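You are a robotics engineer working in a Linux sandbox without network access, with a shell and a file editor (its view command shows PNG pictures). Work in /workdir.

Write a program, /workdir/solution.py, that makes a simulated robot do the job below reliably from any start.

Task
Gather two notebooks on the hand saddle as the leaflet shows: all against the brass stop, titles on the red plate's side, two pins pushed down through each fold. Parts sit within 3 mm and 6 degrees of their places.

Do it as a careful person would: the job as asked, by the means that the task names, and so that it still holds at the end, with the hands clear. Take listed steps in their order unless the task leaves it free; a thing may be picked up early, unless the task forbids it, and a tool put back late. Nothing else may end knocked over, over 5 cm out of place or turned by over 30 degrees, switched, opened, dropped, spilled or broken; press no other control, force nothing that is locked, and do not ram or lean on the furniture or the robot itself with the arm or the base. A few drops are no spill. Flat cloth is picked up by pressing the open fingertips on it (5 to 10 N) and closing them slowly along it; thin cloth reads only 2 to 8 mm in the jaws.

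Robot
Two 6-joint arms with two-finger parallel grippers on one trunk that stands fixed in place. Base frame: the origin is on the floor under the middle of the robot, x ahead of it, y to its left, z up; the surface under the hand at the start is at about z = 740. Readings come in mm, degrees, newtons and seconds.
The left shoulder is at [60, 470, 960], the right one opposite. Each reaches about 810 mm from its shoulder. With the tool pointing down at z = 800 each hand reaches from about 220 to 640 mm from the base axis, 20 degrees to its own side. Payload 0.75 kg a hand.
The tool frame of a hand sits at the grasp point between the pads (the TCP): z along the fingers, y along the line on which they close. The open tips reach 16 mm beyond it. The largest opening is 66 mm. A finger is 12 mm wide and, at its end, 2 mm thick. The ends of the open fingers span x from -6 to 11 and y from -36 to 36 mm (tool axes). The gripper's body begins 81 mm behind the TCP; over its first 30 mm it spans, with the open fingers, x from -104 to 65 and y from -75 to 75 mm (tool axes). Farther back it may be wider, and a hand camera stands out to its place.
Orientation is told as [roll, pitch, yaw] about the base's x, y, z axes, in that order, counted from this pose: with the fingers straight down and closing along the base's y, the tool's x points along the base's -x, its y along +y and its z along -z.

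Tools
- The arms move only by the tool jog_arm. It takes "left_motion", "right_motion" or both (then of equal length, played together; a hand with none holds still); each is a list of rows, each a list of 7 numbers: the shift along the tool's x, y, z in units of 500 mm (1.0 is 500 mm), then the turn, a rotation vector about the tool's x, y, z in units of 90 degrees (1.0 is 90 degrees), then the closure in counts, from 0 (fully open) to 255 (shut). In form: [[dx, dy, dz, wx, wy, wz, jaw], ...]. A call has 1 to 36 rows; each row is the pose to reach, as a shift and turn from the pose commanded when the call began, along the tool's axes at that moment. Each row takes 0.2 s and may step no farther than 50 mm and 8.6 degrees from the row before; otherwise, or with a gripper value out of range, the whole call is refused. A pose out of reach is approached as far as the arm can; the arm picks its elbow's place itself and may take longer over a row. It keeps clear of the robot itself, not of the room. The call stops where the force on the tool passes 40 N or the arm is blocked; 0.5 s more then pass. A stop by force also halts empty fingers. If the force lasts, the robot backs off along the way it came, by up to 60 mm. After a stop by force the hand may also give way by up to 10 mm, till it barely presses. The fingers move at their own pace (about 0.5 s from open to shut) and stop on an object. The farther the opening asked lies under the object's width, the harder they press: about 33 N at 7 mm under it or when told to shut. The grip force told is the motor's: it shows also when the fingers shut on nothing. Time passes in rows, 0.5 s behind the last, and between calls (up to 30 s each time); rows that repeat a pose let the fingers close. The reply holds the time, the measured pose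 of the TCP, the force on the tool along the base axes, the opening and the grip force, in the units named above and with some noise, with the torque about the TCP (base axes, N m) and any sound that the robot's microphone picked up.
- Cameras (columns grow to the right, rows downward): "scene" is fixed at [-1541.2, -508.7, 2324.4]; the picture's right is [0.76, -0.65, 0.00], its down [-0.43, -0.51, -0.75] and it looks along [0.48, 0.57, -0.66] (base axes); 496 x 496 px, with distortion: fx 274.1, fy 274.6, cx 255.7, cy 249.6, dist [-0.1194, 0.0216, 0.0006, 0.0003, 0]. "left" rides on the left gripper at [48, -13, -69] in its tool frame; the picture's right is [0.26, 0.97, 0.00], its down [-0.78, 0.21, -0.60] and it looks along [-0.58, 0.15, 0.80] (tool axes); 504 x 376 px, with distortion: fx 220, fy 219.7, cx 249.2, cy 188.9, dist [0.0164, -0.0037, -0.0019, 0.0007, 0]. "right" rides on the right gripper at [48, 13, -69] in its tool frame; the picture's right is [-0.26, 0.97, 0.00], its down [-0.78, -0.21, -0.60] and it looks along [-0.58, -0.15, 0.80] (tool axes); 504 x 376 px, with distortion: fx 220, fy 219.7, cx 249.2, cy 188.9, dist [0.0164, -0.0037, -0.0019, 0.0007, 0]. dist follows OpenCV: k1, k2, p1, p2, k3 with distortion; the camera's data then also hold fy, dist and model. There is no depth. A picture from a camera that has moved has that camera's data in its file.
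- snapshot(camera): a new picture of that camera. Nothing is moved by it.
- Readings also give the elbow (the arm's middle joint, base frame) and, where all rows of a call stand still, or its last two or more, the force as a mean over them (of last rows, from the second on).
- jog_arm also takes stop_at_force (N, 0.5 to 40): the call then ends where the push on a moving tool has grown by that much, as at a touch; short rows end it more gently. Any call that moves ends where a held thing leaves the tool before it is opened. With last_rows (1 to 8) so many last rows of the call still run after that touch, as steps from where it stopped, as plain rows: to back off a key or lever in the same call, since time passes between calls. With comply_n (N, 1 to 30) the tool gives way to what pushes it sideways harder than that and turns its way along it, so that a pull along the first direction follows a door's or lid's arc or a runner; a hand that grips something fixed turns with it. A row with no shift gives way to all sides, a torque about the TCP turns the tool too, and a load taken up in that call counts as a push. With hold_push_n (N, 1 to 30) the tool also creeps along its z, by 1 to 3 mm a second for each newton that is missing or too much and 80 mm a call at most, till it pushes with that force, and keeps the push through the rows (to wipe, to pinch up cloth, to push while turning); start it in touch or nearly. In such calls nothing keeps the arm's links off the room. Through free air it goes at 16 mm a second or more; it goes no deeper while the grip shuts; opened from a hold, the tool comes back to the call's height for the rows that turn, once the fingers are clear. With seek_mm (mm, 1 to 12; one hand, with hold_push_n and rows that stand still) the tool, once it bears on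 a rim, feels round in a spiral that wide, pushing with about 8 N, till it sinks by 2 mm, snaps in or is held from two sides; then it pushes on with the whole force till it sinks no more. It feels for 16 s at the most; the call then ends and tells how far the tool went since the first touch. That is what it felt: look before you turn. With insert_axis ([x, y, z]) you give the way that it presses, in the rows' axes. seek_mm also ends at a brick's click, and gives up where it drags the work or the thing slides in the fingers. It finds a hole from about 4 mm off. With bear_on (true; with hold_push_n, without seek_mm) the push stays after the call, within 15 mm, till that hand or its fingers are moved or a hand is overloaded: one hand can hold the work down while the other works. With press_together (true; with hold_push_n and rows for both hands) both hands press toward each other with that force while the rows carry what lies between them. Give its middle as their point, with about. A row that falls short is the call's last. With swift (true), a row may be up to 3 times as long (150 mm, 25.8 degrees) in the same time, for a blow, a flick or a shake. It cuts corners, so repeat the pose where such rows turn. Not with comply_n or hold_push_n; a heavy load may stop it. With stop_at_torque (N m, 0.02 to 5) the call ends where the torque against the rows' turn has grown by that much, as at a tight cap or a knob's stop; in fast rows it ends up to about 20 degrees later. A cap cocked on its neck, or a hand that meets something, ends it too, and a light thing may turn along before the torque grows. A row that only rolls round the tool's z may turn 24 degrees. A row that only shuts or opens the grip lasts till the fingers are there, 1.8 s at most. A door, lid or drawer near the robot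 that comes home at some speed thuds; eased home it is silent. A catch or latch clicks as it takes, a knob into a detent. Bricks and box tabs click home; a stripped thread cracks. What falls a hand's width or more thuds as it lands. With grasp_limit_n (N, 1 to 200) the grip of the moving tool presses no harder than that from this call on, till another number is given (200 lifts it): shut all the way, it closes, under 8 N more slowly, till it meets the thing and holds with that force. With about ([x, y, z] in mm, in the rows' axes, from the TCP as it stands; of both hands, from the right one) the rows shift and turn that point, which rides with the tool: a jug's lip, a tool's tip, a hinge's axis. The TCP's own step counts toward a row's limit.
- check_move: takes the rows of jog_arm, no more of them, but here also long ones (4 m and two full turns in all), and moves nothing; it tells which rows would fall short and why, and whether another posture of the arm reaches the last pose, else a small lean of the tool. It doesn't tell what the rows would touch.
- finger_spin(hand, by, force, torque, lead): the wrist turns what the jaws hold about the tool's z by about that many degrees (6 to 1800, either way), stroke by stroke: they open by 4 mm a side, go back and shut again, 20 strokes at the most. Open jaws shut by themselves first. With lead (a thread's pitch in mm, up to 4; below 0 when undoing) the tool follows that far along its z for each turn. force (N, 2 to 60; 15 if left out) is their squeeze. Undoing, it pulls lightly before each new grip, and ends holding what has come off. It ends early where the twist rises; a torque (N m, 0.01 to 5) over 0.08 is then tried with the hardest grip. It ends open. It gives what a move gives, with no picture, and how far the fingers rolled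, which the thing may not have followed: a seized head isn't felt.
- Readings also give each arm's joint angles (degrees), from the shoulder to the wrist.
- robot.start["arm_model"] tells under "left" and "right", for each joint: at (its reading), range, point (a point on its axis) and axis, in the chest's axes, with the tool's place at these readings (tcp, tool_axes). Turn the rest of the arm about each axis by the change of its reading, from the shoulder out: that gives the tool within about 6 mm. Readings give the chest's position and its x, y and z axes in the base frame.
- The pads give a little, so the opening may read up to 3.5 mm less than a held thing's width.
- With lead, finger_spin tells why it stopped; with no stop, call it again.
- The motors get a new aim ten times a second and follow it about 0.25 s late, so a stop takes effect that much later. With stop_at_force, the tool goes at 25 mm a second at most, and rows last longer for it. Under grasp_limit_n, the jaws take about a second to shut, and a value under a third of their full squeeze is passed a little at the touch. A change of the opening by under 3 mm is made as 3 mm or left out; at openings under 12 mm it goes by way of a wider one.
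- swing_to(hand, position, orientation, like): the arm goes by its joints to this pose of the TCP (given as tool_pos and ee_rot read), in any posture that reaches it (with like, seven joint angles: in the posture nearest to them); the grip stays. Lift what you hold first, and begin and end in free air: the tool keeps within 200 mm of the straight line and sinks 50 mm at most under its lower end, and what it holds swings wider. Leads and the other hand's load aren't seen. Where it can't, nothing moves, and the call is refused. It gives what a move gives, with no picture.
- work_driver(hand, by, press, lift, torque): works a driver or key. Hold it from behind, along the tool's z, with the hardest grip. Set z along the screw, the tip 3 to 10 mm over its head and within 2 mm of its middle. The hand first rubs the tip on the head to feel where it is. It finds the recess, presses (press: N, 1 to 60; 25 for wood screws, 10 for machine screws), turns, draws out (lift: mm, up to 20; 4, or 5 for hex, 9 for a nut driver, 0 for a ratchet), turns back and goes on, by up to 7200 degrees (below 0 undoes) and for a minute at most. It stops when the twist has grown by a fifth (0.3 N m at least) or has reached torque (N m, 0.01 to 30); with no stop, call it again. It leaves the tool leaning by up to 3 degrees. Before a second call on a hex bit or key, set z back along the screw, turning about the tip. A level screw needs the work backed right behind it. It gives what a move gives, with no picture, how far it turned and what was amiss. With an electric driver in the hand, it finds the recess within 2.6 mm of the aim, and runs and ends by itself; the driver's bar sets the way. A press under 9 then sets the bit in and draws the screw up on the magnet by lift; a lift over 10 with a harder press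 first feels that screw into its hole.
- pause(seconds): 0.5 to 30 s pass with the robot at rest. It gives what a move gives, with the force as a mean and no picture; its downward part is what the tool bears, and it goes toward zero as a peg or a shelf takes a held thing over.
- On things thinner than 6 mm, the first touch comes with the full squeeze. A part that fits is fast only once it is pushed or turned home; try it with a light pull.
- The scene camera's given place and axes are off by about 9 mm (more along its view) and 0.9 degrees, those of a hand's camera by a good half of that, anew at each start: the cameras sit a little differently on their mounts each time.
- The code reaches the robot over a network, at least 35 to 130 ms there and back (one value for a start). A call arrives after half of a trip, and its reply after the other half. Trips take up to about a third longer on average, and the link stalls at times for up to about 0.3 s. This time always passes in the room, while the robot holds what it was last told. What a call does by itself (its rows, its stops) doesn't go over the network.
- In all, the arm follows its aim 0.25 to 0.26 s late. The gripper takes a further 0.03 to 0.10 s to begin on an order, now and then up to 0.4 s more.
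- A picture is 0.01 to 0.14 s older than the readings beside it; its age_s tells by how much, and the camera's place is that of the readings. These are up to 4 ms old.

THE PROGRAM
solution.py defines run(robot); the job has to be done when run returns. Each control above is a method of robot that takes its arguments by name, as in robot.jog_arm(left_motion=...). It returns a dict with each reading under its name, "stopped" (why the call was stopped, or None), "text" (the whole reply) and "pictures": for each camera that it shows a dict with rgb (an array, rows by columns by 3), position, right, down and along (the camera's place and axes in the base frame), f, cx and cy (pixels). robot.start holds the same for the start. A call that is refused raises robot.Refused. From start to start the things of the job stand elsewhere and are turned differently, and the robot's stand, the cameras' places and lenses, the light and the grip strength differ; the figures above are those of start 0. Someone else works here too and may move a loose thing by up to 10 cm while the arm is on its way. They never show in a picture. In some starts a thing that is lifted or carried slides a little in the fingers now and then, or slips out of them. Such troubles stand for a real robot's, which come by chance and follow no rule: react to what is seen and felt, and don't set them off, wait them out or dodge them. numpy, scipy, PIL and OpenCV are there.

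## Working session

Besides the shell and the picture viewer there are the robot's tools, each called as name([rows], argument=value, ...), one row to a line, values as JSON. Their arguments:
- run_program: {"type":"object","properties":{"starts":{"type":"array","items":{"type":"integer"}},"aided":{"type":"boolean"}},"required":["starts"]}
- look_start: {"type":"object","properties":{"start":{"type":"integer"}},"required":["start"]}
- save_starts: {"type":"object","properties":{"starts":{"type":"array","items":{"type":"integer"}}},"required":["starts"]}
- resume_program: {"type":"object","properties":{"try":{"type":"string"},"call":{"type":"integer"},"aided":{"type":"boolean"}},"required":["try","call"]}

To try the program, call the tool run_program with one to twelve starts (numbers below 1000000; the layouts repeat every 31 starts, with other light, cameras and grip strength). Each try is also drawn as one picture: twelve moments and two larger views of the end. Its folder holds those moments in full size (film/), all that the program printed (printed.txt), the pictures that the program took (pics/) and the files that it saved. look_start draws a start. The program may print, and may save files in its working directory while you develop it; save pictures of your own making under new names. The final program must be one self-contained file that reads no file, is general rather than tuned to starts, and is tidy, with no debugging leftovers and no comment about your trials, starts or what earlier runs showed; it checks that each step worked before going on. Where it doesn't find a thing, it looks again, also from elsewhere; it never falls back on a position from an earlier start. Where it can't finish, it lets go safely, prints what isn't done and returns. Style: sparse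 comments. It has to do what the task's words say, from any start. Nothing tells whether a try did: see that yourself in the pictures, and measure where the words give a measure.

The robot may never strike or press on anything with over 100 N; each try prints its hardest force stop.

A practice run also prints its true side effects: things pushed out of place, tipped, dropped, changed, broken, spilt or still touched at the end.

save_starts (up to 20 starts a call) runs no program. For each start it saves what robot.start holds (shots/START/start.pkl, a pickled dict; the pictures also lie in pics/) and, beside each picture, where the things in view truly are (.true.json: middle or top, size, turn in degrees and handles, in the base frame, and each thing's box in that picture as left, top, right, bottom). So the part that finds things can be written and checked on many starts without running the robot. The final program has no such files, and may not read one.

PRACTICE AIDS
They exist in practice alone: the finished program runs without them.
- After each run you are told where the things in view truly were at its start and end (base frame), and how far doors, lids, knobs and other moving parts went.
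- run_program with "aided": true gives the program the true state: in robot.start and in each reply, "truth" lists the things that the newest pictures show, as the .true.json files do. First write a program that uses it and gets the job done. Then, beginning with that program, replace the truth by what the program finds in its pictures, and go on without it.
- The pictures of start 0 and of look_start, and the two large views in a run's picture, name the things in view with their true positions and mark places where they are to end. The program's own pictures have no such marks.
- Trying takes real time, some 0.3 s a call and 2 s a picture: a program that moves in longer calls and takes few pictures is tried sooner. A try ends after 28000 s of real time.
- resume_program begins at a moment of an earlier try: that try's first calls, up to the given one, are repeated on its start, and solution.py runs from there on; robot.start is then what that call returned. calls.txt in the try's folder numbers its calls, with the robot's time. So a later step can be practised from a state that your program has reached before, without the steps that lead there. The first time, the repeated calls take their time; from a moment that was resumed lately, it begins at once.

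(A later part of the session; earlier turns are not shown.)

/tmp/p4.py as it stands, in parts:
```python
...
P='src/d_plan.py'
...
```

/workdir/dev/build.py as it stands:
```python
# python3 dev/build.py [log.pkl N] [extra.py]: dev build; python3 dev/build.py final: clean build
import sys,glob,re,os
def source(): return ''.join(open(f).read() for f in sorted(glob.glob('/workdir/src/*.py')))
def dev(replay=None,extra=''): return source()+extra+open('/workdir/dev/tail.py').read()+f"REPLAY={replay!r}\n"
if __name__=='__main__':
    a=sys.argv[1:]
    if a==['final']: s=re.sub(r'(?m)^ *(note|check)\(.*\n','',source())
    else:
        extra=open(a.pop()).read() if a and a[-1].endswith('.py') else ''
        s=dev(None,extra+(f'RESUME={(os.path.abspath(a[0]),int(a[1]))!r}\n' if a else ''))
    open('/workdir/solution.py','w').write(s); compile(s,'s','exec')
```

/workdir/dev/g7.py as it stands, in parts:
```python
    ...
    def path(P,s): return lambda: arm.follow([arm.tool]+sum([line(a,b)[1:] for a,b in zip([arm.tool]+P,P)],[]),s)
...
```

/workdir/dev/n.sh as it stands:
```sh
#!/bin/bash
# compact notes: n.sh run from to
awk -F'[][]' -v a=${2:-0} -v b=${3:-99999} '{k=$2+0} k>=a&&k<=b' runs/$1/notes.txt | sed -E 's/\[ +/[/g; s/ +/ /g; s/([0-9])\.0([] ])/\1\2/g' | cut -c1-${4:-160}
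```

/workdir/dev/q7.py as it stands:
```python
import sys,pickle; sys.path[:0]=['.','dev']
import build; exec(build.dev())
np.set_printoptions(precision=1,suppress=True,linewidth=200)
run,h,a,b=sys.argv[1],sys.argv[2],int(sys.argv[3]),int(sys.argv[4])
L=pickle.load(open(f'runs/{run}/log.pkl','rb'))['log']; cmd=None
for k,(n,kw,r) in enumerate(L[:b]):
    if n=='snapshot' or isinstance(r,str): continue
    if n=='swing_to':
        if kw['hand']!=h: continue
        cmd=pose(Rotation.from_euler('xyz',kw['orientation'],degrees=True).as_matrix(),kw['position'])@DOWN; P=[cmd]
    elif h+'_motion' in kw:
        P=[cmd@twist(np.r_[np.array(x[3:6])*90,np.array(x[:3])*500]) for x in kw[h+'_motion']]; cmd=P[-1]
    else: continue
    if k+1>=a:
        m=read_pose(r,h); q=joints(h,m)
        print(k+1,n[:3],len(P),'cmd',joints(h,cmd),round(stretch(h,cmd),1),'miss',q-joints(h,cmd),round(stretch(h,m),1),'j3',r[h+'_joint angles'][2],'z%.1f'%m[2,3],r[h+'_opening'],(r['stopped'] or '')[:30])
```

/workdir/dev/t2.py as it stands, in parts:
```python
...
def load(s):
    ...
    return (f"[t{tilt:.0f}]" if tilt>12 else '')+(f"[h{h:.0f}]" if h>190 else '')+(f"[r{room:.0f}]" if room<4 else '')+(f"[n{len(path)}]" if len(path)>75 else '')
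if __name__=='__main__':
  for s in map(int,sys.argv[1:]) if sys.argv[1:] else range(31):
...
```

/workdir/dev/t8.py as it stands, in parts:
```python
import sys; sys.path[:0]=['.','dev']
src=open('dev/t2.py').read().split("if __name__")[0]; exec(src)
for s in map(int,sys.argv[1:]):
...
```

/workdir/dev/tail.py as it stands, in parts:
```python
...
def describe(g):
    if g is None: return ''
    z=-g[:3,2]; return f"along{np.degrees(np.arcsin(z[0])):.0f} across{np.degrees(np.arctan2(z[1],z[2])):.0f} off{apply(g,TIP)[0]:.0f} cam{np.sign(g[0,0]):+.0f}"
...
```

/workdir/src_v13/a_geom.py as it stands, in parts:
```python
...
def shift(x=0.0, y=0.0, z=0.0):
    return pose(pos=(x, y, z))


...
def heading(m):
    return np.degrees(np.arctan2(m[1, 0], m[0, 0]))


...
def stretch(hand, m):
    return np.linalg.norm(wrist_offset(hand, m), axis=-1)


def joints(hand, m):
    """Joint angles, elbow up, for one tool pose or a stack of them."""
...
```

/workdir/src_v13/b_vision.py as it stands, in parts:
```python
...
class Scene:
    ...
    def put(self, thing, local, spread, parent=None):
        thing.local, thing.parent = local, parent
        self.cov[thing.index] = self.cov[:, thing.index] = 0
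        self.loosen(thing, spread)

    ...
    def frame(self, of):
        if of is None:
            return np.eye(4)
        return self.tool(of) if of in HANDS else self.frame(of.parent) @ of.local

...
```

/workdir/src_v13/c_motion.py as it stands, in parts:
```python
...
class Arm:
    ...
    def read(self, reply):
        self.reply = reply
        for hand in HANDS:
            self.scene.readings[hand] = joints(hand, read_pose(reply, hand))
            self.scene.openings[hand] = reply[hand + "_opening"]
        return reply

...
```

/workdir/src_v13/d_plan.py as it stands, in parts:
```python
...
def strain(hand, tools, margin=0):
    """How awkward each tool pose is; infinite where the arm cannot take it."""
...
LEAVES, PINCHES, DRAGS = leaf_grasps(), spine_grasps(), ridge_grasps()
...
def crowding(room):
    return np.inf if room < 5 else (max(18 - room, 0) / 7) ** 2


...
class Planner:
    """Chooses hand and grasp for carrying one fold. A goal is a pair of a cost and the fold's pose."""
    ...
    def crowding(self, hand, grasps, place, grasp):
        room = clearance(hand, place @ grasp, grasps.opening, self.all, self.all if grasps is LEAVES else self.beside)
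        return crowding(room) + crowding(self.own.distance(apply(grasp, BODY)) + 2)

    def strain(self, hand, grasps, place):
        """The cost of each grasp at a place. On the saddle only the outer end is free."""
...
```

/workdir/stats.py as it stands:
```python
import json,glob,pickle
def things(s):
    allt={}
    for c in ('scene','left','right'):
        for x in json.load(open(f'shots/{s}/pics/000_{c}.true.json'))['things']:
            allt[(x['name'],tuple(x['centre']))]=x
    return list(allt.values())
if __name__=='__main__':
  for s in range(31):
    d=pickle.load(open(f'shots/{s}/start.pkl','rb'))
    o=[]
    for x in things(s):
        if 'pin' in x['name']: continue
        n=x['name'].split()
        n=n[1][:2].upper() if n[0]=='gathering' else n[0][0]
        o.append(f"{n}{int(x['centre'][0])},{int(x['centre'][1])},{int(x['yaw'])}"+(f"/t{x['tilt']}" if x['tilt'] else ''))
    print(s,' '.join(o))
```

```bash
cd /workdir && sed -n 181,470p src/b_vision.py
```

```text
class Scene:
    """Kalman filter over the errors of both arms and the poses of all things."""

    # joint zeros, sag under load, the shoulder's place, the tool's place, and a rest that changes with the posture
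    ARM_SPREAD = np.r_[1.5, 1, 1, 2.5, 1.5, 2.5, 0.15, 0.3, 0.4, 0.3, 0.3, 0.3, 3, 3, 3, 0.3, 0.3, 0.3, 0.8, 0.8, 0.8,
                       0.15, 0.15, 0.15, 0.7, 0.7, 0.7]

    def __init__(self, stock):
        n = len(self.ARM_SPREAD)
        self.index = {hand: np.arange(n) + k * n for k, hand in enumerate(HANDS)}
        self.things = [Thing(kind, colour, shift(x=-3000), None, 2 * n + 6 * k + np.arange(6))
                       for k, (kind, colour) in enumerate(stock)]
        self.readings, self.openings, self.seen_at, self.mounts, self.wood = {}, {}, {}, {}, {}
        self.reset()

    def reset(self):
        self.errors = {hand: np.zeros(len(self.ARM_SPREAD)) for hand in HANDS}
        self.cov = np.diag(np.r_[self.ARM_SPREAD, self.ARM_SPREAD, np.zeros(6 * len(self.things))] ** 2)

    def put(self, thing, local, spread, parent=None):
        thing.local, thing.parent = local, parent
        self.cov[thing.index] = self.cov[:, thing.index] = 0
        self.loosen(thing, spread)

    def turn_round(self, thing):
        flip = np.array([-1, -1, 1, -1, -1, 1])
        thing.local, thing.facing = thing.local @ turn(2, 180), -thing.facing
        self.cov[thing.index] *= flip[:, None]
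        self.cov[:, thing.index] *= flip

    def loosen(self, thing, spread):
        """Adds doubt about a thing's turn and shift; a held thing turns about the fingertips."""
        lever = np.eye(6)
        if thing.parent in HANDS:
            lever[3:, :3] = np.radians(np.cross(apply(inv(thing.local), TIP), np.eye(3))).T
        self.cov[np.ix_(thing.index, thing.index)] += (lever * np.square(spread)) @ lever.T

    def tool(self, hand, q=None, errors=None):
        q = self.readings[hand] if q is None else q
        e = self.errors[hand] if errors is None else errors
        true = q + e[:6]
        true[[1, 2, 4]] += e[6:9] * gravity_load(hand, q)[[1, 2, 4]]
        base = shift(*shoulder(hand))
        return base @ twist(e[9:15]) @ inv(base) @ forward(hand, true) @ twist(e[15:21] + e[21:27])

    def tool_jacobian(self, hand):
        back, e = inv(self.tool(hand)), self.errors[hand]
        return np.array([untwist(back @ self.tool(hand, errors=e + d * 0.01)) * 100 for d in np.eye(len(e))]).T

    def joints_for(self, hand, goal):
        """The readings at which the tool truly has this pose."""
        aim = goal
        for _ in range(4):
            aim = aim @ inv(self.tool(hand, joints(hand, aim))) @ goal
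        return joints(hand, aim)

    def frame(self, of):
        if of is None:
            return np.eye(4)
        return self.tool(of) if of in HANDS else self.frame(of.parent) @ of.local

    def aim(self, view):
        self.readings.update(view.readings)
        view.camera = self.tool(view.hand) @ self.mounts[view.hand]

    def nudge(self, x):
        for hand in HANDS:
            self.errors[hand] = self.errors[hand] + x[self.index[hand]]
        for thing in self.things:
            thing.local = thing.local @ twist(x[thing.index])

    def triangles(self, without=()):
        return np.concatenate([apply(self.frame(t), t.shape.triangles) for t in self.things if t not in without])

    def mask_hand(self, view, hand):
        """Blanks what the other hand covers in a view."""
        self.aim(view)
        tool = self.tool(hand)
        view.blank([apply(inv(view.camera) @ tool, piece) for piece in finger_hulls(self.openings[hand]) + BODY_BOXES], 5)

    def masked(self, view, things):
        """A copy of a view in which these things are blanked."""
        view = copy.copy(view)
        view.clear = view.clear.copy()
        view.blank([apply(inv(view.camera) @ self.frame(t), t.shape.edges.reshape(-1, 3)) for t in things], 5)
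        return view

    def solids(self, without=()):
        """Poses and convex hulls of all that the hands must keep clear of."""
        things = [t for t in self.things if t not in without]
        return ([(self.frame(t), h) for t in things for h in t.shape.hulls]
                + [(t.block, PIN_BLOCK) for t in self.things if t.block is not None]
                + [(self.frame(self.things[0]), h) for h in AROUND_BOARD] + [(np.eye(4), h) for h in ROBOT + [TABLE]])

    def visible(self, view, points, without=()):
        ok = view.at(view.clear, view.project(points)) > 0
        ok[ok] = ~hidden(view.camera[:3, 3], points[ok], self.triangles(without))
        return ok

    def outline(self, view, things):
        """Evenly spaced visible marks on the things' edges and along the pins' shafts."""
        parts = [np.zeros((0, 9))]
        for number, thing in enumerate(things):
            shape, frame, pin = thing.shape, self.frame(thing), thing.kind == "pin"
            sight = apply(inv(frame), view.camera[:3, 3]) - shape.edges.mean(1)
            a, b = (sight * shape.face_a).sum(1) > 0, (sight * shape.face_b).sum(1) > 0
            edges = [(edge, False) for edge in shape.edges[(a != b) | (a & b & shape.crease)]]
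            if pin:
                standing_in_block = thing.parent is None and frame[2, 2] > 0.9
                edges.append(([(0, 0, -PIN_HEAD - 1), (0, 0, -34 if standing_in_block else 3 - PIN_LENGTH)], True))
            for edge, shaft in edges:
                start, end = apply(frame, edge)
                length = np.linalg.norm(end - start)
                if length < (1 if pin else 5):
                    continue
                line = np.linspace(start, end, int(length / 4) + 3)
                pixels = view.project(line)
                inside = ((pixels > -20) & (pixels < view.size + 20)).all(1)
                if inside.sum() < 2:
                    continue
                run = np.r_[0, np.cumsum(np.linalg.norm(np.diff(pixels[inside], axis=0), axis=1))]
                count = max(int((run[-1] - 4) / (4 if pin else 7)), int(pin))
                if count < 1:
                    continue
                spots = 2 + (np.arange(count) + 0.5) * (run[-1] - 4) / count
                points = np.array([np.interp(spots, run, c) for c in line[inside].T]).T
                parts.append(np.c_[points, np.tile(np.r_[(end - start) / length, number, 1 / (1 + count / 12), shaft], (count, 1))])
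        rows = np.concatenate(parts)
        rows = rows[self.visible(view, rows[:, :3])]
        owner = rows[:, 6].astype(int)
        return Marks(owner, rows[:, :3], rows[:, 3:6], rows[:, 7], rows[:, 8] > 0, np.array([t.colour for t in things])[owner])

    def jacobian(self, view, things, owner, points, normals, arms):
        """Change of each point's picture along its normal with every unknown."""
        p = apply(inv(view.camera), points)
        slope = np.c_[normals, -(normals * p[:, :2]).sum(1) / p[:, 2]] * view.f / p[:, 2:] @ view.camera[:3, :3].T
        jac = np.zeros((len(points), len(self.cov)))

        def add(of, rows, sign):
            m = self.frame(of)
            block = sign * np.c_[np.radians(np.cross(points[rows] - m[:3, 3], slope[rows])) @ m[:3, :3],
                                 slope[rows] @ m[:3, :3]]
            if of in HANDS:
                jac[np.ix_(rows, self.index[of])] += block @ arms[of]
            else:
                jac[np.ix_(rows, of.index)] += block

        add(view.hand, np.arange(len(points)), -1)
        for number, of in enumerate(things):
            while of is not None:
                add(of, np.flatnonzero(owner == number), 1)
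                of = None if of in HANDS else of.parent
        return jac, p[:, 2]

    def coarse_step(self, view, pixels, normals, jac, marks):
        """Draws from the present uncertainty till the model lies on strong edges."""
        values, vectors = np.linalg.eigh(self.cov)
        root = vectors * np.sqrt(np.maximum(values, 0))
        u, s, vt = np.linalg.svd(jac @ root, full_matrices=False)
        k = int(np.clip((s > 0.4 * np.sqrt(len(pixels))).sum(), 1, 14))
        offsets, g, gate = view.contrast(pixels, normals, 30, marks)
        g = gaussian_filter1d(np.minimum(g, 12) * gate, 2.2, 1) * marks.share[:, None]
        rows = np.arange(len(pixels))

        def score(tries):
            columns = np.round(2 * (tries @ (u[:, :k] * s[:k]).T - offsets[0])).astype(int)
            return g[rows, np.clip(columns, 0, len(offsets) - 1)].sum(1) - 4 * (tries ** 2).sum(1)

        return root @ vt[:k].T @ climb(score, np.zeros(k), np.ones(k), 10, 1500)[0]

    def observe(self, view, without=()):
        """Corrects the unknowns by the things at rest in a picture."""
        self.mask_hand(view, HANDS[view.hand == "left"])
        self.judge_light(view)
        for hand in HANDS:
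            self.forget_posture(hand)
        things, saddle = [t for t in self.things if t.tracked and t.parent not in HANDS and t not in without], self.things[1]
        before = self.state()
        self.fit(view, things)
        if saddle in things and saddle.samples >= 30 and saddle.support < 0.7:
            first, support = self.state(), saddle.support
            self.restore(before)
            self.loosen(saddle, (0.1, 0.1, 1, 4, 2, 0.2))
            self.fit(view, things)
            note("refit", round(support, 2), round(saddle.support, 2), saddle.samples, untwist(inv(first[2][1]["local"]) @ saddle.local)[2:5]) if saddle.support > support + 0.15 else 0
            if saddle.support < support + 0.15:
                self.restore(first)
                self.aim(view)

    def track(self, view, thing, spread, others=()):
        """Fits one thing that may have shifted by spread or more; a fold also at other offsets along its ridge."""
        before, start, results = self.state(), thing.local, []

        def attempt(scale, along=0.0):
            self.restore(before)
            thing.local = thing.local @ shift(along)
            self.loosen(thing, scale * np.array(spread) + (0, 0, 0, 3 * bool(along), 0, 0))
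            self.fit(view, [thing])
            ends = self.end_contrast(view, thing) if thing.kind in FOLDS else 1
            merit = thing.support + 0.8 * ends - 0.04 * scale - 0.08 * bool(along)
            thing.support = min(thing.support, ends + 0.2)
            results.append((merit, self.state()))
            return thing.support > 0.85 and ends > 0.9

        if not attempt(1) and not attempt(3) and thing.kind in FOLDS:
            self.restore(results[0][1])
            fitted = (inv(start) @ thing.local)[0, 3]
            self.aim(view)
            others = [fitted + self.overshoot(view, thing), *others]
        for along in others:
            if abs(along) > 3:
                attempt(1, along)
        self.restore(max(results, key=lambda result: result[0])[1])
        self.aim(view)
        note("OVERSHOOT", (inv(start) @ thing.local)[0, 3]) if np.argmax([r[0] for r in results]) > 1 else 0

    def end_contrast(self, view, fold):
        """How far the two sides of a fold's fitted ends differ; those of a printed line do not."""
        marks = self.outline(view, [fold])
        ends = np.abs(marks.tangents @ self.frame(fold)[:3, 0]) < 0.5
        if not ends.any():
            return 0.85
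        points = marks.points[ends]
        sides = view.profile(view.image, view.project(points), view.normals(points, marks.tangents[ends]), np.array([-4.5, 4.5]))
        return (ramp(np.linalg.norm(sides[:, 0] - sides[:, 1], axis=1), 8, 30).sum() + 3.4) / (ends.sum() + 4)

    def overshoot(self, view, fold):
        """How far along the ridge a fold's colour ends from its fitted ends."""
        frame, offsets, merit = self.frame(fold), np.arange(-66, 67, 2.0), 0
        eye = apply(inv(frame), view.camera[:3, 3])
        for end in (-1, 1):
            rim = leaf_points([end * FOLD_LENGTH / 2], np.arange(4, 84, 6))
            rim = rim[np.sign(rim[:, 1]) * eye[1] + (eye[2] - FOLD_HEIGHT) * SLOPE > 8]
            points = apply(frame, rim + offsets[:, None, None] * (1, 0, 0))
            seen = self.visible(view, points.reshape(-1, 3), [fold]).reshape(points.shape[:2])
            shown = np.where(seen, view.at(view.colour(fold.colour), view.project(points)), np.nan)
            merit += end * np.nansum([np.roll(shown, k, 0) - np.roll(shown, -k, 0) for k in (1, 2, 3)], (0, 2))[3:-3]
        return offsets[3 + merit.argmax()] * (merit.max() > 3)

    def state(self):
        return dict(self.errors), self.cov.copy(), [dict(vars(thing)) for thing in self.things]

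    def restore(self, state):
        self.errors, self.cov = dict(state[0]), state[1].copy()
        for thing, values in zip(self.things, state[2]):
            vars(thing).update(values)

    def fit(self, view, things):
        arms = {hand: self.tool_jacobian(hand) for hand in HANDS}
        x, cov = np.zeros(len(self.cov)), self.cov
        for thing in things:
            thing.support, thing.samples = 0.0, 0
        for limit in (None, 7, 4, 2.5, 2):
            self.aim(view)
            marks = self.outline(view, things)
            if len(marks.points) < 6:
                break
            pixels, normals = view.project(marks.points), view.normals(marks.points, marks.tangents)
            jac, depth = self.jacobian(view, things, marks.owner, marks.points, normals, arms)
            doubt = np.sqrt(((jac @ self.cov) * jac).sum(1))
            if limit is None:
                if np.percentile(doubt, 90) > 1.8:
                    x = self.coarse_step(view, pixels, normals, jac, marks)
                    self.nudge(x)
                continue
            reach = np.clip(3 * doubt, 2, limit)
            offset, weight = view.find_edges(pixels, normals, reach, marks)
            noise = 0.3 ** 2 + (0.2 * view.f / depth) ** 2
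            wanted, new = offset + jac @ x, x
            for k in range(6):
                miss = wanted - jac @ new
                w = weight * marks.share / noise / (1 + miss ** 2 / np.maximum(noise * 1.5, (reach / (2 + k)) ** 2)) ** 2
                gain = np.eye(len(x)) + self.cov @ (jac.T @ (jac * w[:, None]))
                new = np.linalg.solve(gain, self.cov @ (jac.T @ (w * wanted)))
            cov = np.linalg.solve(gain, self.cov)
            self.nudge(new - x)
            x = new
            good = (weight > 0.2) & (np.abs(wanted - jac @ x) < 0.4 + 1.2 * np.sqrt(noise))
            for number, thing in enumerate(things):
                own = marks.owner == number
                thing.samples, thing.support = own.sum(), good[own].sum() / max(own.sum(), 1)
        self.cov = (cov + cov.T) / 2
        self.aim(view)

    def forget_posture(self, hand):
        q, rest = self.readings[hand], self.index[hand][21:]
        keep = 0.97 * np.exp(-np.abs(q - self.seen_at.get(hand, q)).max() / 25)
        self.seen_at[hand] = q
        self.errors[hand] = self.errors[hand] * np.r_[np.ones(21), np.full(6, keep)]
        self.cov[rest] *= keep
```

```bash
cd /workdir && sed -n 470,560p src/b_vision.py; dev/n.sh 051_start141 416 660 120 | grep -v "refit" | awk '/MISS|done|post|TROUBLE|survey|odd/ || /tip/ && $0 ~ /-[0-9.]+\] [-0-9.]+ None/' | uniq -f1 | head -70
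```

```text
        self.cov[rest] *= keep
        self.cov[:, rest] *= keep
        self.cov[rest, rest] += (1 - keep ** 2) * self.ARM_SPREAD[21:] ** 2

    def judge_light(self, view):
        points = apply(self.frame(self.things[0]), grid(np.arange(-405, 406, 15), np.arange(-145, 146, 15), [0]))
        tones = view.at(view.tone, view.project(points[self.visible(view, points)]))
        tones = tones[wooden(tones)]
        if len(tones) > 40:
            self.wood[view.hand] = np.r_[np.median(tones[:, :2], 0), np.percentile(tones[:, 2], 60)]
        view.wood, view.maps = self.wood.get(view.hand, np.array([10.0, -21, 528])), {}

    def colour_share(self, view, thing, points, colour):
        """Mean suitability of the visible ones among a thing's points, and their share."""
        points = apply(self.frame(thing), points)
        seen = points[self.visible(view, points)]
        return (view.at(view.colour(colour), view.project(seen)).mean() if len(seen) else 0.0), len(seen) / len(points)

    def near_flank(self, view, x, offsets, depths):
        """Pixels on the cover's side that faces the camera, by their way from the hole at x, and the scale there."""
        frame, points = self.frame(self.things[1]) @ shift(x, 0, HOLE_Z - FOLD_HEIGHT), leaf_points(offsets, depths)
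        eye = apply(inv(frame), view.camera[:3, 3])
        return view.project(apply(frame, points[points[:, 1] * eye[1] > 0])), view.f / np.linalg.norm(eye - points[0])

    def notch(self, view, x):
        """How far along the ridge the cover's dark hole is seen from x; None if it does not show."""
        offsets = np.arange(-8, 8.1, 0.25)
        pixels = self.near_flank(view, x, offsets, (0, 0.5, 1, 1.5))[0].astype(np.float32).reshape(len(offsets), -1, 2)
        light = cv2.remap(view.image.max(2), pixels[..., 0], pixels[..., 1], cv2.INTER_CUBIC).mean(1)
        dark = gaussian_filter1d(np.maximum(1 - light / max(np.median(light), 1), 0), 4) * (abs(offsets) < 4.6)
        return offsets[dark.argmax()] if dark.max() > 0.25 and view.at(view.clear, pixels[16:-16]).all() else None

    def shaft_outside(self, view, x, depth):
        """Whether a pin's shaft shows in front of the cover, down to this depth under the hole at x."""
        pixels, scale = self.near_flank(view, x, [0], np.linspace(5, np.clip(depth, 6, 16), 8))
        across = unit(pixels[-1] - pixels[0])[::-1] * (-1, 1) * scale
        pixels = pixels + np.arange(-11, 11.1, 0.5)[:, None, None] * across
        hue = np.where(view.at(view.clear, pixels), view.at(view.tone[..., 0], pixels), np.nan)
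        left, right = np.nan_to_num(hue[6:-6] - hue[:-12]), np.nan_to_num(hue[6:-6] - hue[12:])
        streak = np.percentile(np.minimum(abs(left), abs(right)) * (left * right > 0), (25, 50), 1).max(1)
        note("outside", streak.round()) if streak[1] > 24 else 0
        return (streak > (16, 27)).all()

    def judge_facing(self, view, thing):
        """Adds to the evidence that the title or the red plate lies on the thing's -y side."""
        if thing.kind == "saddle":
            points, normal, colour = grid(np.arange(-138, -55, 4), (-44, -48, -52), [12.7]), (0, 0, 1), "plate"
        else:
            points, normal, colour = leaf_points(np.arange(35, 57, 3), np.arange(18, 54, 5)), (0, -0.94, 0.34), "label"
            points = points[points[:, 1] < 0] - (0, 0.5, 0)
        for sign, side in ((1, np.eye(4)), (-1, turn(2, 180))):
            sight = apply(inv(self.frame(thing) @ side), view.camera[:3, 3]) - points.mean(0)
            clarity = min(max(unit(sight) @ normal - 0.15, 0) * 600 / np.linalg.norm(sight), 1)
            shown, share = np.array([self.colour_share(view, thing, apply(side @ shift(x), points), colour)
                                     for x in (0, -24, -12, 12)]).T
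            evidence = (share * ramp(shown, 0.3, 0.6)).max() - 0.6 * share[0] * ramp(-shown.max(), -0.3, -0.1)
            thing.facing = np.clip(thing.facing + sign * clarity * evidence, -2.5, 2.5)


# ---------------------------------------------------------------- finding things

def leaf_points(xs, depths):
    """Points on both outer faces of a fold, by their depth under the ridge."""
    g = grid(xs, (-1, 1), depths)
    return np.c_[g[:, 0], g[:, 1] * (1.1 + g[:, 2] * SLOPE), FOLD_HEIGHT - g[:, 2]]


def template(kind, colour):
    """Groups of points with the colour that they should show and their weight."""
    if kind == "saddle":
        g = grid((-145, -100, -55, 55, 100, 145), (-1, 1), (15, 60, 100))
        stop = grid([0], (-1, 1), (8, 35, 60, 85, 110))
        rim = np.r_[grid(np.linspace(-150, 150, 9), [0], [RIDGE_Z]), grid(np.linspace(-150, 150, 7), (-55, 55), [5]),
                    grid((-165, 165), (-35, 0, 35), [5])]
        return [(np.c_[g[:, 0], g[:, 1] * g[:, 2] * SLOPE, RIDGE_Z - g[:, 2]], colour, 0.6),
                (np.c_[stop[:, 0], stop[:, 1] * (2 + stop[:, 2] * SLOPE), 144 - stop[:, 2]], "brass", 0.8),
                (rim, "edge", 0.6)]
    if kind == "pin":
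        head = np.array([(0, 0, -2), (0, 0, -8), (0, 0, -14), (4, 0, -8), (-4, 0, -8), (0, 4, -8), (0, -4, -8)], float)
        return [(head, "red", 1.6), (np.c_[ring(24, 6), np.full(6, -8)], "red", -0.6)]
    rim = np.r_[leaf_points((-70, 70), (15, 43, 70)), leaf_points((-50, -17, 17, 50), [FOLD_HEIGHT]),
                grid((-50, -17, 17, 50), [0], [FOLD_HEIGHT])]
    beyond = np.r_[leaf_points((-84, 84), (10, 45, 80)), grid((-50, 0, 50), [0], [FOLD_HEIGHT + 22])]
    return [(leaf_points((-64, -32, 0, 32, 64), (7, 43, 79)), colour, 1.3), (rim, "edge", 0.7), (beyond, colour, -0.5)]


def rests(tries, z):
    """Rotations and positions for rows of x, y, yaw and, if given, pitch, roll and rise."""
    full = np.pad(tries, ((0, 0), (0, 6 - tries.shape[1])))
    return Rotation.from_euler("ZYX", full[:, 2:5], degrees=True).as_matrix(), np.c_[full[:, :2], z + full[:, 5]]

[416] odd purple0.34/64
[423] odd purple0.38/64
[427] odd purple0.36/64
[441] odd purple0.34/64
[444] odd purple0.38/64
[448] odd purple0.28/64
[449] tip 0.82/33 [2.8 -4.4 -11.7] 3.1 None err[-0.2 1 -1] tilt8/7
[449] MISS [-1.2 -1]
[451] odd purple0.36/64
[457] odd purple0.34/64
[463] odd purple0.33/64
[473] odd purple0.31/64
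[480] odd purple0.35/65
[490] odd purple0.36/66
[493] odd purple0.14/66
[494] odd purple0.43/30
[494] tip 0.90/30 [-3.2 4.8 -10.9] 1.6 None err[1.1 1.1 -0.9] tilt1/1
[494] MISS [-1.2 0.2]
[528] odd purple0.26/65
[529] tip 0.91/33 [1.6 -4.8 -13.4] 3 None err[0.9 1.1 -0.5] tilt4/3
[529] MISS [-1.2 -0.8]
[583] odd purple0.19/64
[584] tip 0.85/33 [-0.6 1.9 -2.7] 8.2 None err[-0 1.4 -0.7] tilt2/1
[584] MISS [-1.2 0.4]
[625] odd purple0.39/64
[630] odd purple0.22/64
[631] tip 0.85/33 [-0.4 1.3 -2.8] 6 None err[-0.1 1.2 -0.8] tilt2/2
[631] MISS [-0.4 -0.1]
[636] odd purple0.19/64
[637] tip 0.82/33 [-1.5 0.7 -2.9] 7.8 None err[0.4 1.1 -0.9] tilt3/2
[637] MISS [-2 -0.4]
[639] odd purple0.39/64
[643] odd purple0.36/64
[646] odd purple0.15/65
[647] tip 0.85/33 [1.1 0.6 -2.9] 7.2 None err[0.6 1.5 -0.9] tilt2/1
[647] MISS [0.4 -0.4]
[647] TROUBLE a pin does not find its hole
[658] survey [2.5, 2.5, 2.5] [1.4, 1.6, 1.5, 1.6, 1.6, 1.6, 1.5, 1.4, 1.5, 1.4, 1.5, 1.4, 1.5]
```

```bash
cd /workdir && cat > /tmp/f1.py <<'EOF'
import sys; sys.path[:0]=['.','dev']
src=open('dev/t2.py').read().split("if __name__")[0]; exec(src)
np.set_printoptions(precision=1,suppress=True,linewidth=200)
for s in map(int,sys.argv[1:]):
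    sc,job=load(s); S=sc.frame(job.saddle)
    ws=[t for t in sc.things if t.colour=='white']
    for w,half in zip(ws,(1,-1)): sc.put(w,shift(half*74,0,41),np.ones(6),job.saddle); job.stacks[half].append(w)
    f=max([t for t in sc.things if t.colour=='yellow'],key=lambda t:t.local[0,3]); P=Planner(sc,f); F=sc.frame(f)
    print(s,F[:3,3],heading(F))
    for name,G in (('leaf',LEAVES),('pinch',PINCHES),('drag',DRAGS)):
        st=stretch('left',F@G.takes); c=strain('left',F@G.takes)+G.costs
        for k in np.argsort(c)[:4]: print(name,describe(G.takes[k]),G.takes[k][2,3].round(),'stretch',st[k].round(),'cost',c[k].round(1),'crowd',P.crowding('left',G,F,G.takes[k]),joints('left',F@G.takes[k]))
        print(' least stretch',st.min().round())
EOF
OMP_NUM_THREADS=1 python3 /tmp/f1.py 14 1 5 6 23
```

```text
14 [679.0 430.0 752.0] -95.0
leaf along25 across-20 off69 cam-1 29.0 stretch 597.0 cost inf crowd inf [ 19.5  70.1  30.4 -31.3  69.7 -62.5]
leaf along32 across-20 off69 cam-1 46.0 stretch 601.0 cost inf crowd inf [ 21.6  72.0  25.3 -37.3  76.9 -60.7]
leaf along32 across-20 off69 cam-1 37.0 stretch 605.0 cost inf crowd inf [ 21.5  76.4  18.4 -37.0  78.9 -62.4]
leaf along32 across-20 off65 cam-1 37.0 stretch 604.0 cost inf crowd inf [ 21.2  75.0  21.2 -37.2  77.5 -61.8]
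 least stretch 597.0
pinch along20 across-12 off-5 cam+1 100.0 stretch 585.0 cost 8.7 crowd 0.0 [ 10.2  56.3  41.6 -22.0  73.3 102.0]
pinch along20 across-12 off-5 cam-1 98.0 stretch 585.0 cost 8.8 crowd 0.3682783279052544 [ 10.7  56.8  41.1 -22.0  73.5 -77.4]
pinch along25 across-12 off-4 cam+1 101.0 stretch 587.0 cost 9.0 crowd 0.0 [ 11.9  57.8  39.8 -27.2  75.3 104.9]
pinch along-20 across-12 off5 cam-1 100.0 stretch 588.0 cost 9.2 crowd 0.0 [  -2.9   57.5   39.2   22.2   75.4 -104.2]
 least stretch 584.0
drag along12 across-12 off-5 cam+1 94.0 stretch 581.0 cost 2.3 crowd 0.0 [  7.3  55.0  43.8 -13.3  70.1  96.9]
drag along12 across-12 off-5 cam-1 93.0 stretch 582.0 cost 2.3 crowd 0.0 [  7.9  55.3  43.6 -13.4  70.3 -82.5]
drag along12 across-12 off-20 cam+1 94.0 stretch 581.0 cost 2.4 crowd 0.0 [  5.8  54.9  44.1 -13.0  69.7  95.4]
drag along12 across-12 off-20 cam-1 93.0 stretch 581.0 cost 2.4 crowd 0.0 [  6.4  55.1  44.0 -13.1  69.8 -84.0]
 least stretch 517.0
1 [605.3 282.8 745.8] 70.0
leaf along25 across-20 off69 cam-1 29.0 stretch 679.0 cost inf crowd 0.8069493077831627 [  5.1  81.0  11.2  19.9 121.9  87.5]
leaf along32 across-20 off69 cam-1 46.0 stretch 688.0 cost inf crowd 0.0 [  3.4  80.5  11.2  27.2 123.2  90.3]
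leaf along32 across-20 off69 cam-1 37.0 stretch 683.0 cost inf crowd 0.0 [  3.2  81.3  11.2  26.9 122.6  89.8]
leaf along32 across-20 off65 cam-1 37.0 stretch 682.0 cost inf crowd 0.0003511850491836377 [  3.6  81.3  11.2  27.1 122.5  90.1]
 least stretch 594.0
pinch along-20 across12 off5 cam-1 100.0 stretch 596.0 cost 19.4 crowd 0.0 [ 25.4  61.4  32.2 -20.0  87.6  96.6]
pinch along-20 across12 off5 cam+1 98.0 stretch 596.0 cost 20.3 crowd 0.0 [ 26.0  61.8  31.8 -20.0  87.7 -82.8]
pinch along-20 across12 off10 cam-1 100.0 stretch 595.0 cost 21.2 crowd 0.0 [ 24.9  61.2  32.6 -20.0  87.2  96.3]
pinch along-20 across12 off10 cam+1 98.0 stretch 596.0 cost 21.9 crowd 0.0 [ 25.5  61.5  32.3 -20.0  87.3 -83.2]
 least stretch 595.0
drag along-20 across18 off5 cam-1 94.0 stretch 573.0 cost 4.1 crowd 0.0 [ 25.6  53.3  49.4 -21.5  73.5 102.3]
drag along-20 across18 off5 cam+1 92.0 stretch 573.0 cost 4.1 crowd 0.0 [ 26.2  53.7  49.0 -21.5  73.7 -77.1]
drag along-12 across18 off5 cam-1 93.0 stretch 570.0 cost 4.1 crowd 0.0 [ 22.7  52.0  50.6 -13.0  71.4  96.9]
drag along-12 across18 off5 cam+1 92.0 stretch 571.0 cost 4.2 crowd 0.0 [ 23.3  52.2  50.4 -13.1  71.5 -82.4]
 least stretch 526.0
5 [637.9 408.9 745.8] -82.0
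leaf along-32 across-20 off-65 cam+1 37.0 stretch 563.0 cost 0.9 crowd inf [-12.2  58.7  54.6  36.3  65.3  68.0]
leaf along-40 across-20 off-65 cam+1 44.0 stretch 567.0 cost 1.2 crowd inf [-14.6  60.6  52.6  43.9  70.2  63.3]
leaf along-32 across-20 off-65 cam+1 27.0 stretch 565.0 cost 1.4 crowd inf [-12.2  60.2  53.6  36.5  64.9  67.7]
leaf along-40 across-20 off-65 cam+1 35.0 stretch 569.0 cost 1.5 crowd inf [-14.6  62.1  51.5  44.0  69.8  63.0]
 least stretch 561.0
pinch along-45 across-8 off3 cam+1 95.0 stretch 588.0 cost 7.6 crowd 0.3454434902810602 [-9.0 63.0 39.0 45.2 84.3 82.9]
pinch along-45 across-8 off3 cam-1 100.0 stretch 588.0 cost 7.7 crowd 0.0 [ -8.6  62.7  38.8  45.2  84.4 -96.4]
pinch along-40 across-8 off4 cam+1 96.0 stretch 589.0 cost 7.7 crowd 0.0 [-7.7 62.2 38.1 40.3 84.2 85.5]
pinch along-40 across-8 off4 cam-1 100.0 stretch 590.0 cost 8.0 crowd 0.0 [ -7.2  62.0  37.7  40.3  84.3 -93.7]
 least stretch 577.0
drag along-28 across-12 off4 cam+1 92.0 stretch 579.0 cost 2.4 crowd 0.0 [-3.9 56.6 45.5 28.7 76.5 87.4]
drag along-28 across-12 off4 cam-1 95.0 stretch 580.0 cost 2.4 crowd 0.0 [ -3.3  56.5  45.1  28.7  76.7 -91.9]
drag along-20 across-12 off-10 cam+1 92.0 stretch 581.0 cost 2.4 crowd 0.0 [-2.7 56.1 44.2 20.3 77.6 91.1]
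drag along-28 across-12 off-11 cam-1 95.0 stretch 579.0 cost 2.4 crowd 0.0 [ -4.8  56.2  45.7  28.7  77.1 -93.4]
 least stretch 515.0
6 [628.0 352.0 752.0] -86.0
leaf along-40 across-20 off-65 cam+1 35.0 stretch 527.0 cost 0.1 crowd inf [-9.3 52.8 70.3 53.4 55.8 46.3]
leaf along-40 across-20 off-65 cam+1 44.0 stretch 523.0 cost 0.1 crowd inf [-9.3 51.0 71.7 53.2 56.0 46.5]
leaf along-32 across-20 off-65 cam+1 37.0 stretch 519.0 cost 0.2 crowd 0.02659399946708439 [-6.7 49.3 73.5 45.9 49.2 52.9]
leaf along-32 across-20 off-65 cam+1 27.0 stretch 522.0 cost 0.4 crowd 1.5699884059679756 [-6.7 51.0 72.1 46.1 48.9 52.6]
 least stretch 515.0
pinch along-30 across-0 off4 cam-1 101.0 stretch 565.0 cost 2.0 crowd 0.0 [  1.8  51.2  53.5  31.1  74.5 -92.5]
pinch along-30 across-0 off4 cam+1 98.0 stretch 564.0 cost 2.0 crowd 0.0 [ 1.2 51.2 54.0 31.2 74.3 86.7]
pinch along-25 across-0 off4 cam+1 98.0 stretch 567.0 cost 2.0 crowd 0.0 [ 2.9 51.1 52.5 25.8 74.8 90.4]
pinch along-25 across-0 off4 cam-1 101.0 stretch 568.0 cost 2.0 crowd 0.0 [  3.5  51.1  51.9  25.7  75.0 -88.8]
 least stretch 524.0
drag along-20 across-0 off5 cam+1 93.0 stretch 569.0 cost 0.0 crowd 0.0 [ 4.7 51.7 51.2 20.5 75.0 93.7]
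drag along-20 across-0 off5 cam-1 95.0 stretch 571.0 cost 0.0 crowd 0.0 [  5.3  51.8  50.5  20.4  75.3 -85.6]
drag along-20 across-0 off-10 cam+1 93.0 stretch 567.0 cost 0.1 crowd 0.0 [ 3.2 51.1 52.3 20.6 75.0 92.1]
drag along-20 across-0 off-10 cam-1 95.0 stretch 568.0 cost 0.1 crowd 0.0 [  3.8  51.2  51.7  20.5  75.2 -87.2]
 least stretch 459.0
23 [633.0 312.0 752.0] -155.0
leaf along40 across20 off65 cam-1 35.0 stretch 488.0 cost 0.0 crowd inf [ 34.6  46.2  84.0 -54.8  57.2 -93.4]
leaf along40 across20 off65 cam-1 44.0 stretch 490.0 cost 0.1 crowd inf [ 34.8  45.5  83.3 -53.9  58.2 -94.8]
leaf along50 across20 off64 cam-1 32.0 stretch 469.0 cost 0.1 crowd inf [ 36.7  46.8  89.7 -69.4  56.3 -79.4]
leaf along50 across-20 off64 cam-1 32.0 stretch 427.0 cost 0.1 crowd inf [  33.5   41.5  101.7 -101.5   33.3  -21.9]
 least stretch 417.0
pinch along30 across-0 off-4 cam-1 98.0 stretch 522.0 cost 2.0 crowd 0.7996945076781499 [  23.1   41.6   72.3  -29.6   48.9 -115.6]
pinch along30 across-0 off-4 cam+1 101.0 stretch 526.0 cost 2.0 crowd 0.21203604494733513 [ 22.6  42.1  70.8 -29.0  49.7  63.2]
pinch along25 across-0 off-4 cam+1 101.0 stretch 538.0 cost 2.0 crowd 0.0 [ 21.3  43.9  65.8 -22.0  54.5  56.7]
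pinch along25 across-0 off-4 cam-1 98.0 stretch 534.0 cost 2.0 crowd 0.8731232109591296 [  21.7   43.2   67.6  -22.5   53.7 -122.3]
 least stretch 447.0
drag along20 across-0 off-5 cam-1 93.0 stretch 546.0 cost 0.0 crowd 0.3287058012295808 [  20.4   45.8   62.5  -16.6   58.5 -127.5]
drag along20 across-0 off-5 cam+1 95.0 stretch 551.0 cost 0.0 crowd 0.0 [ 19.9  46.6  60.5 -16.3  59.5  51.6]
drag along28 across-0 off-4 cam+1 95.0 stretch 530.0 cost 0.1 crowd 0.12890386993609748 [ 22.1  43.3  69.2 -26.3  50.8  60.9]
drag along28 across-0 off-4 cam-1 92.0 stretch 526.0 cost 0.1 crowd 1.402519543374405 [  22.5   42.7   70.8  -26.9   50.0 -118.0]
 least stretch 389.0
```

```bash
cd /workdir && python3 dev/q7.py 051_start138 left 275 330 | cut -c1-150 | awk 'NR%3==0'; dev/n.sh 051_start138 0 205 130 | grep -v "pick" | head -80
```

```text
279 jog 6 cmd [  -2.8   59.5   34.1   21.7   78.0 -106.9] 593.8 miss [ 0.3  0.9 -0.4 -0.3  0.5  0.6] 594.2 j3 0.0 z850.1 36.0 
283 jog 7 cmd [  -2.6   59.7   31.4   21.6   80.1 -106.2] 596.5 miss [-0.0  1.9 -0.9 -0.0  0.8  0.2] 597.3 j3 0.0 z855.3 0.0 
287 jog 4 cmd [  -2.7   61.6   27.5   21.8   81.7 -105.4] 599.8 miss [ 0.0  1.8 -1.3 -0.2  1.0  0.5] 600.7 j3 0.0 z859.4 15.8 
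290 jog 7 cmd [  -2.6   62.2   26.2   21.6   82.5 -105.0] 600.7 miss [-0.0  1.7 -0.1 -0.1  0.2 -0.1] 600.8 j3 0.0 z854.3 0.3 
294 jog 4 cmd [  -2.5   63.9   22.8   21.5   83.3 -104.4] 602.7 miss [ 0.0  1.5  0.6 -0.2 -0.0 -0.0] 602.4 j3 0.0 z852.4 16.2 
297 jog 7 cmd [  -2.5   64.0   22.6   21.3   83.5 -104.1] 602.9 miss [-0.0  1.5 -0.0 -0.1  0.2 -0.2] 602.9 j3 0.0 z855.5 0.7 
301 jog 4 cmd [  -2.6   66.6   17.4   21.4   86.5 -103.1] 605.0 miss [ 0.1  3.2 -4.7 -0.3  2.7  1.3] 605.8 j3 0.0 z861.5 15.8 
304 jog 7 cmd [  -2.6   67.6   15.6   21.3   87.4 -102.7] 605.4 miss [-0.0  1.1  0.5 -0.2  0.1 -0.3] 605.3 j3 0.0 z856.2 0.0 
308 jog 4 cmd [  -2.3   67.8   15.3   20.7   87.1 -103.4] 605.5 miss [ 0.1  0.5  4.2 -0.3 -1.7 -0.6] 604.3 j3 0.0 z841.3 15.8 
311 jog 7 cmd [  -2.2   64.1   22.9   20.6   82.8 -104.5] 602.7 miss [ 0.2  1.2  0.7 -0.3  0.1  0.1] 602.3 j3 0.0 z851.2 4.6 
314 jog 3 cmd [  -2.1   61.6   26.1   20.5   82.0 -104.3] 600.8 miss [ 0.1  1.5 -0.4 -0.3  0.7  0.1] 601.0 j3 0.0 z863.6 15.8 
318 jog 4 cmd [  -2.2   62.7   25.8   20.7   81.4 -105.2] 600.9 miss [ 0.0  1.0  1.7 -0.0 -0.7 -0.5] 599.7 j3 0.0 z848.3 15.8 
321 jog 3 cmd [  -2.3   62.3   26.8   21.2   80.7 -105.7] 600.3 miss [-0.0  1.1  0.6 -0.3  0.0 -0.1] 599.8 j3 0.0 z852.2 16.5 
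325 jog 4 cmd [  -2.3   62.2   27.0   21.4   80.0 -105.6] 600.2 miss [ 0.0  1.4  0.2 -0.2  0.3 -0.1] 600.0 j3 0.0 z851.8 16.5 
328 jog 3 cmd [  -2.4   61.8   26.5   21.5   80.4 -105.6] 600.5 miss [ 0.0  1.2  1.1 -0.3 -0.4  0.1] 599.6 j3 0.0 z855.6 15.8 
[19] survey [2.5, 2.5, 1.8] [1.4, 1.4, 1.6, 1.6, 1.5, 1.7, 1.6, 1.6, 1.6, 1.5, 1.5, 1.5, 1.5]
[19] plan white section 1 right 26.5 False SPINE along-40 across-8 off4 cam-1 [-0 0 162.3 389.9 44.7 -0.1]
[30] pinch 0 8.2:0.0
[37] pinch 0 -1.4:5.6
[44] pinch 0.4 -1.1:5.9
[51] pinch 1 5.4:0.0
[57] pinch 1 1.8:3.0
[64] pinch 0.5 1.4:3.3
[71] STOPPED stopped in row 4 (right hand): the held thing left the tool; the commanded pose is now the measured one
[72] pinch 0.4 5.3:0.0
[79] pinch 0.4 4.8:0.0
[86] pinch 0.4 4.7:3.0
[90] pinch 0.4 1.7:4.3
[91] lifted 4.0
[91] glide True
[98] set white sup1.00/35 S0.70/57 est[391.6 44.1 42.9] rpy[-0.2 0.2 -17.6] true[392.2 47.3 43] y-17 t0
[98] plan white section 1 right 4.4 True LEAF along-40 across20 off-65 cam+1 [0 -12.6 179.6 122 3.5 60.2]
[98] passage 7.3 906 38
[107] leaf 0.3
[110] held white sup0.98/58 S0.00/0 est[392.4 40.7 91.9] rpy[1.3 0.3 -15.6] true[391.5 44.2 91] y-15 t1 hand[62 -18.5 46.8] F[1.3 
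[111] resync right [0.1 0.9 -1.7 -0.6 1.3 0.8]
[113] held white sup1.00/58 S0.82/71 est[119.9 -2.4 191.1] rpy[-6.9 0.6 0.3] true[119.9 -2.5 190] y1 t7 hand[62.9 -19.3 46.3] F[-8
[113] saddle 71 0.82
[115] held white sup1.00/58 S0.83/69 est[124 0.2 145.2] rpy[-7.5 0.4 -0.1] true[124.6 1 144] y0 t8 hand[62.2 -18.6 46.2] F[1.4 0.4
[117] held white sup0.98/58 S0.79/66 est[120.5 -0.1 119.2] rpy[-7.4 0.2 -0.2] true[120.6 0.6 119] y0 t8 hand[63 -18.2 45.9] F[1.4 
[121] left white sup1.00/50 S0.82/100 est[121 0 84] rpy[0 -0 -0.1] true[120.6 0.6 84] y0 t0
[121] slide plan white section right 15.7 along-44 across30 off-56 cam+1
[127] drag 7.9 [-54.7 3.2 81.3]
[128] STOPPED stopped in row 5 (right hand): the held thing left the tool; the commanded pose is now the measured one
[129] drag 0 [-37.9 5.4 90.5] 46.7 [-6.5 -2.8 -1.4] [32.7 54.3 49.7 38 33.8 90.2]
[132] OVERSHOOT -38.93610750060826
[132] pushed gap 39.2
[138] drag 10.2 [-53.7 3.8 80.3]
[139] STOPPED stopped in row 5 (right hand): the held thing left the tool; the commanded pose is now the measured one
[140] drag 0 [-34.1 5.3 90.5] 39.4 [3.5 2.4 -1] [33.7 56 46.8 36.1 33.4 92.8]
[143] OVERSHOOT -35.45952928084333
[143] pushed gap 35.8
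[147] drag 4.3 [-52.8 3.5 86.2]
[148] STOPPED stopped in row 5 (right hand): the held thing left the tool; the commanded pose is now the measured one
[149] drag 0 [-35.5 7.2 86] 35.7 [3.2 2.6 1.1] [34.2 56.6 45.7 33.3 34 94.9]
[152] OVERSHOOT -23.05574158121452
[152] pushed gap 23.4
[157] drag 6.3 [-53 3.7 83.9]
[158] STOPPED stopped in row 4 (right hand): the held thing left the tool; the commanded pose is now the measured one
[159] drag 0 [-37.1 9 82.7] 21.2 [-4.6 -1.9 -0.7] [35 59.3 41.2 31.9 35 97.4]
[162] pushed gap 14.6
[164] refit 0.61 0.92 85 [0.5 0.3 0.7]
[165] drag 0 [-58.9 -0.4 91]
[166] drag 0 [-38.1 0.1 88.9] 14.8 [-12.5 -8.5 0.4] [35 62.6 33.8 28.7 37.4 100.8]
[169] pushed gap 14.9
[169] slide plan white section left 12.5 along28 across30 off26 cam+1
[179] drag 10.6 [22.3 3.9 79.2]
[180] STOPPED stopped in row 4 (left hand): the held thing left the tool; the commanded pose is now the measured one
[181] drag 0 [35.3 0.7 89.1] 15.5 [1.2 -0.5 -0.4] [29.8 53.2 45.8 19.5 45 -85.9]
[184] pushed gap 11.5
[190] drag 5.3 [19.8 3.7 84.3]
[191] STOPPED stopped in row 4 (left hand): the held thing left the tool; the commanded pose is now the measured one
[192] drag 0 [32.4 2 88.4] 12.9 [-0.8 0.6 -0.9] [29.5 53.3 45.8 20.9 45.6 -87.5]
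[195] pushed gap 2.9
[196] resync left [0.1 -0.4 1.3 0.3 -0.9 -0.6]
[200] drag 8.2 [21.9 3.3 81.2]
[201] STOPPED stopped in row 5 (left hand): the held thing left the tool; the commanded pose is now the measured one
[202] drag 0 [29 4.3 86.4] 8.3 [-0.1 0.1 -1.1] [29.5 51.7 49.4 22 42.8 -89]
[205] pushed gap 2.1
[205] plan white section -1 left 2.4 True LEAF along32 across20 off65 cam-1 [0 -12.6 179.6 -106 3.5 60.2]
```

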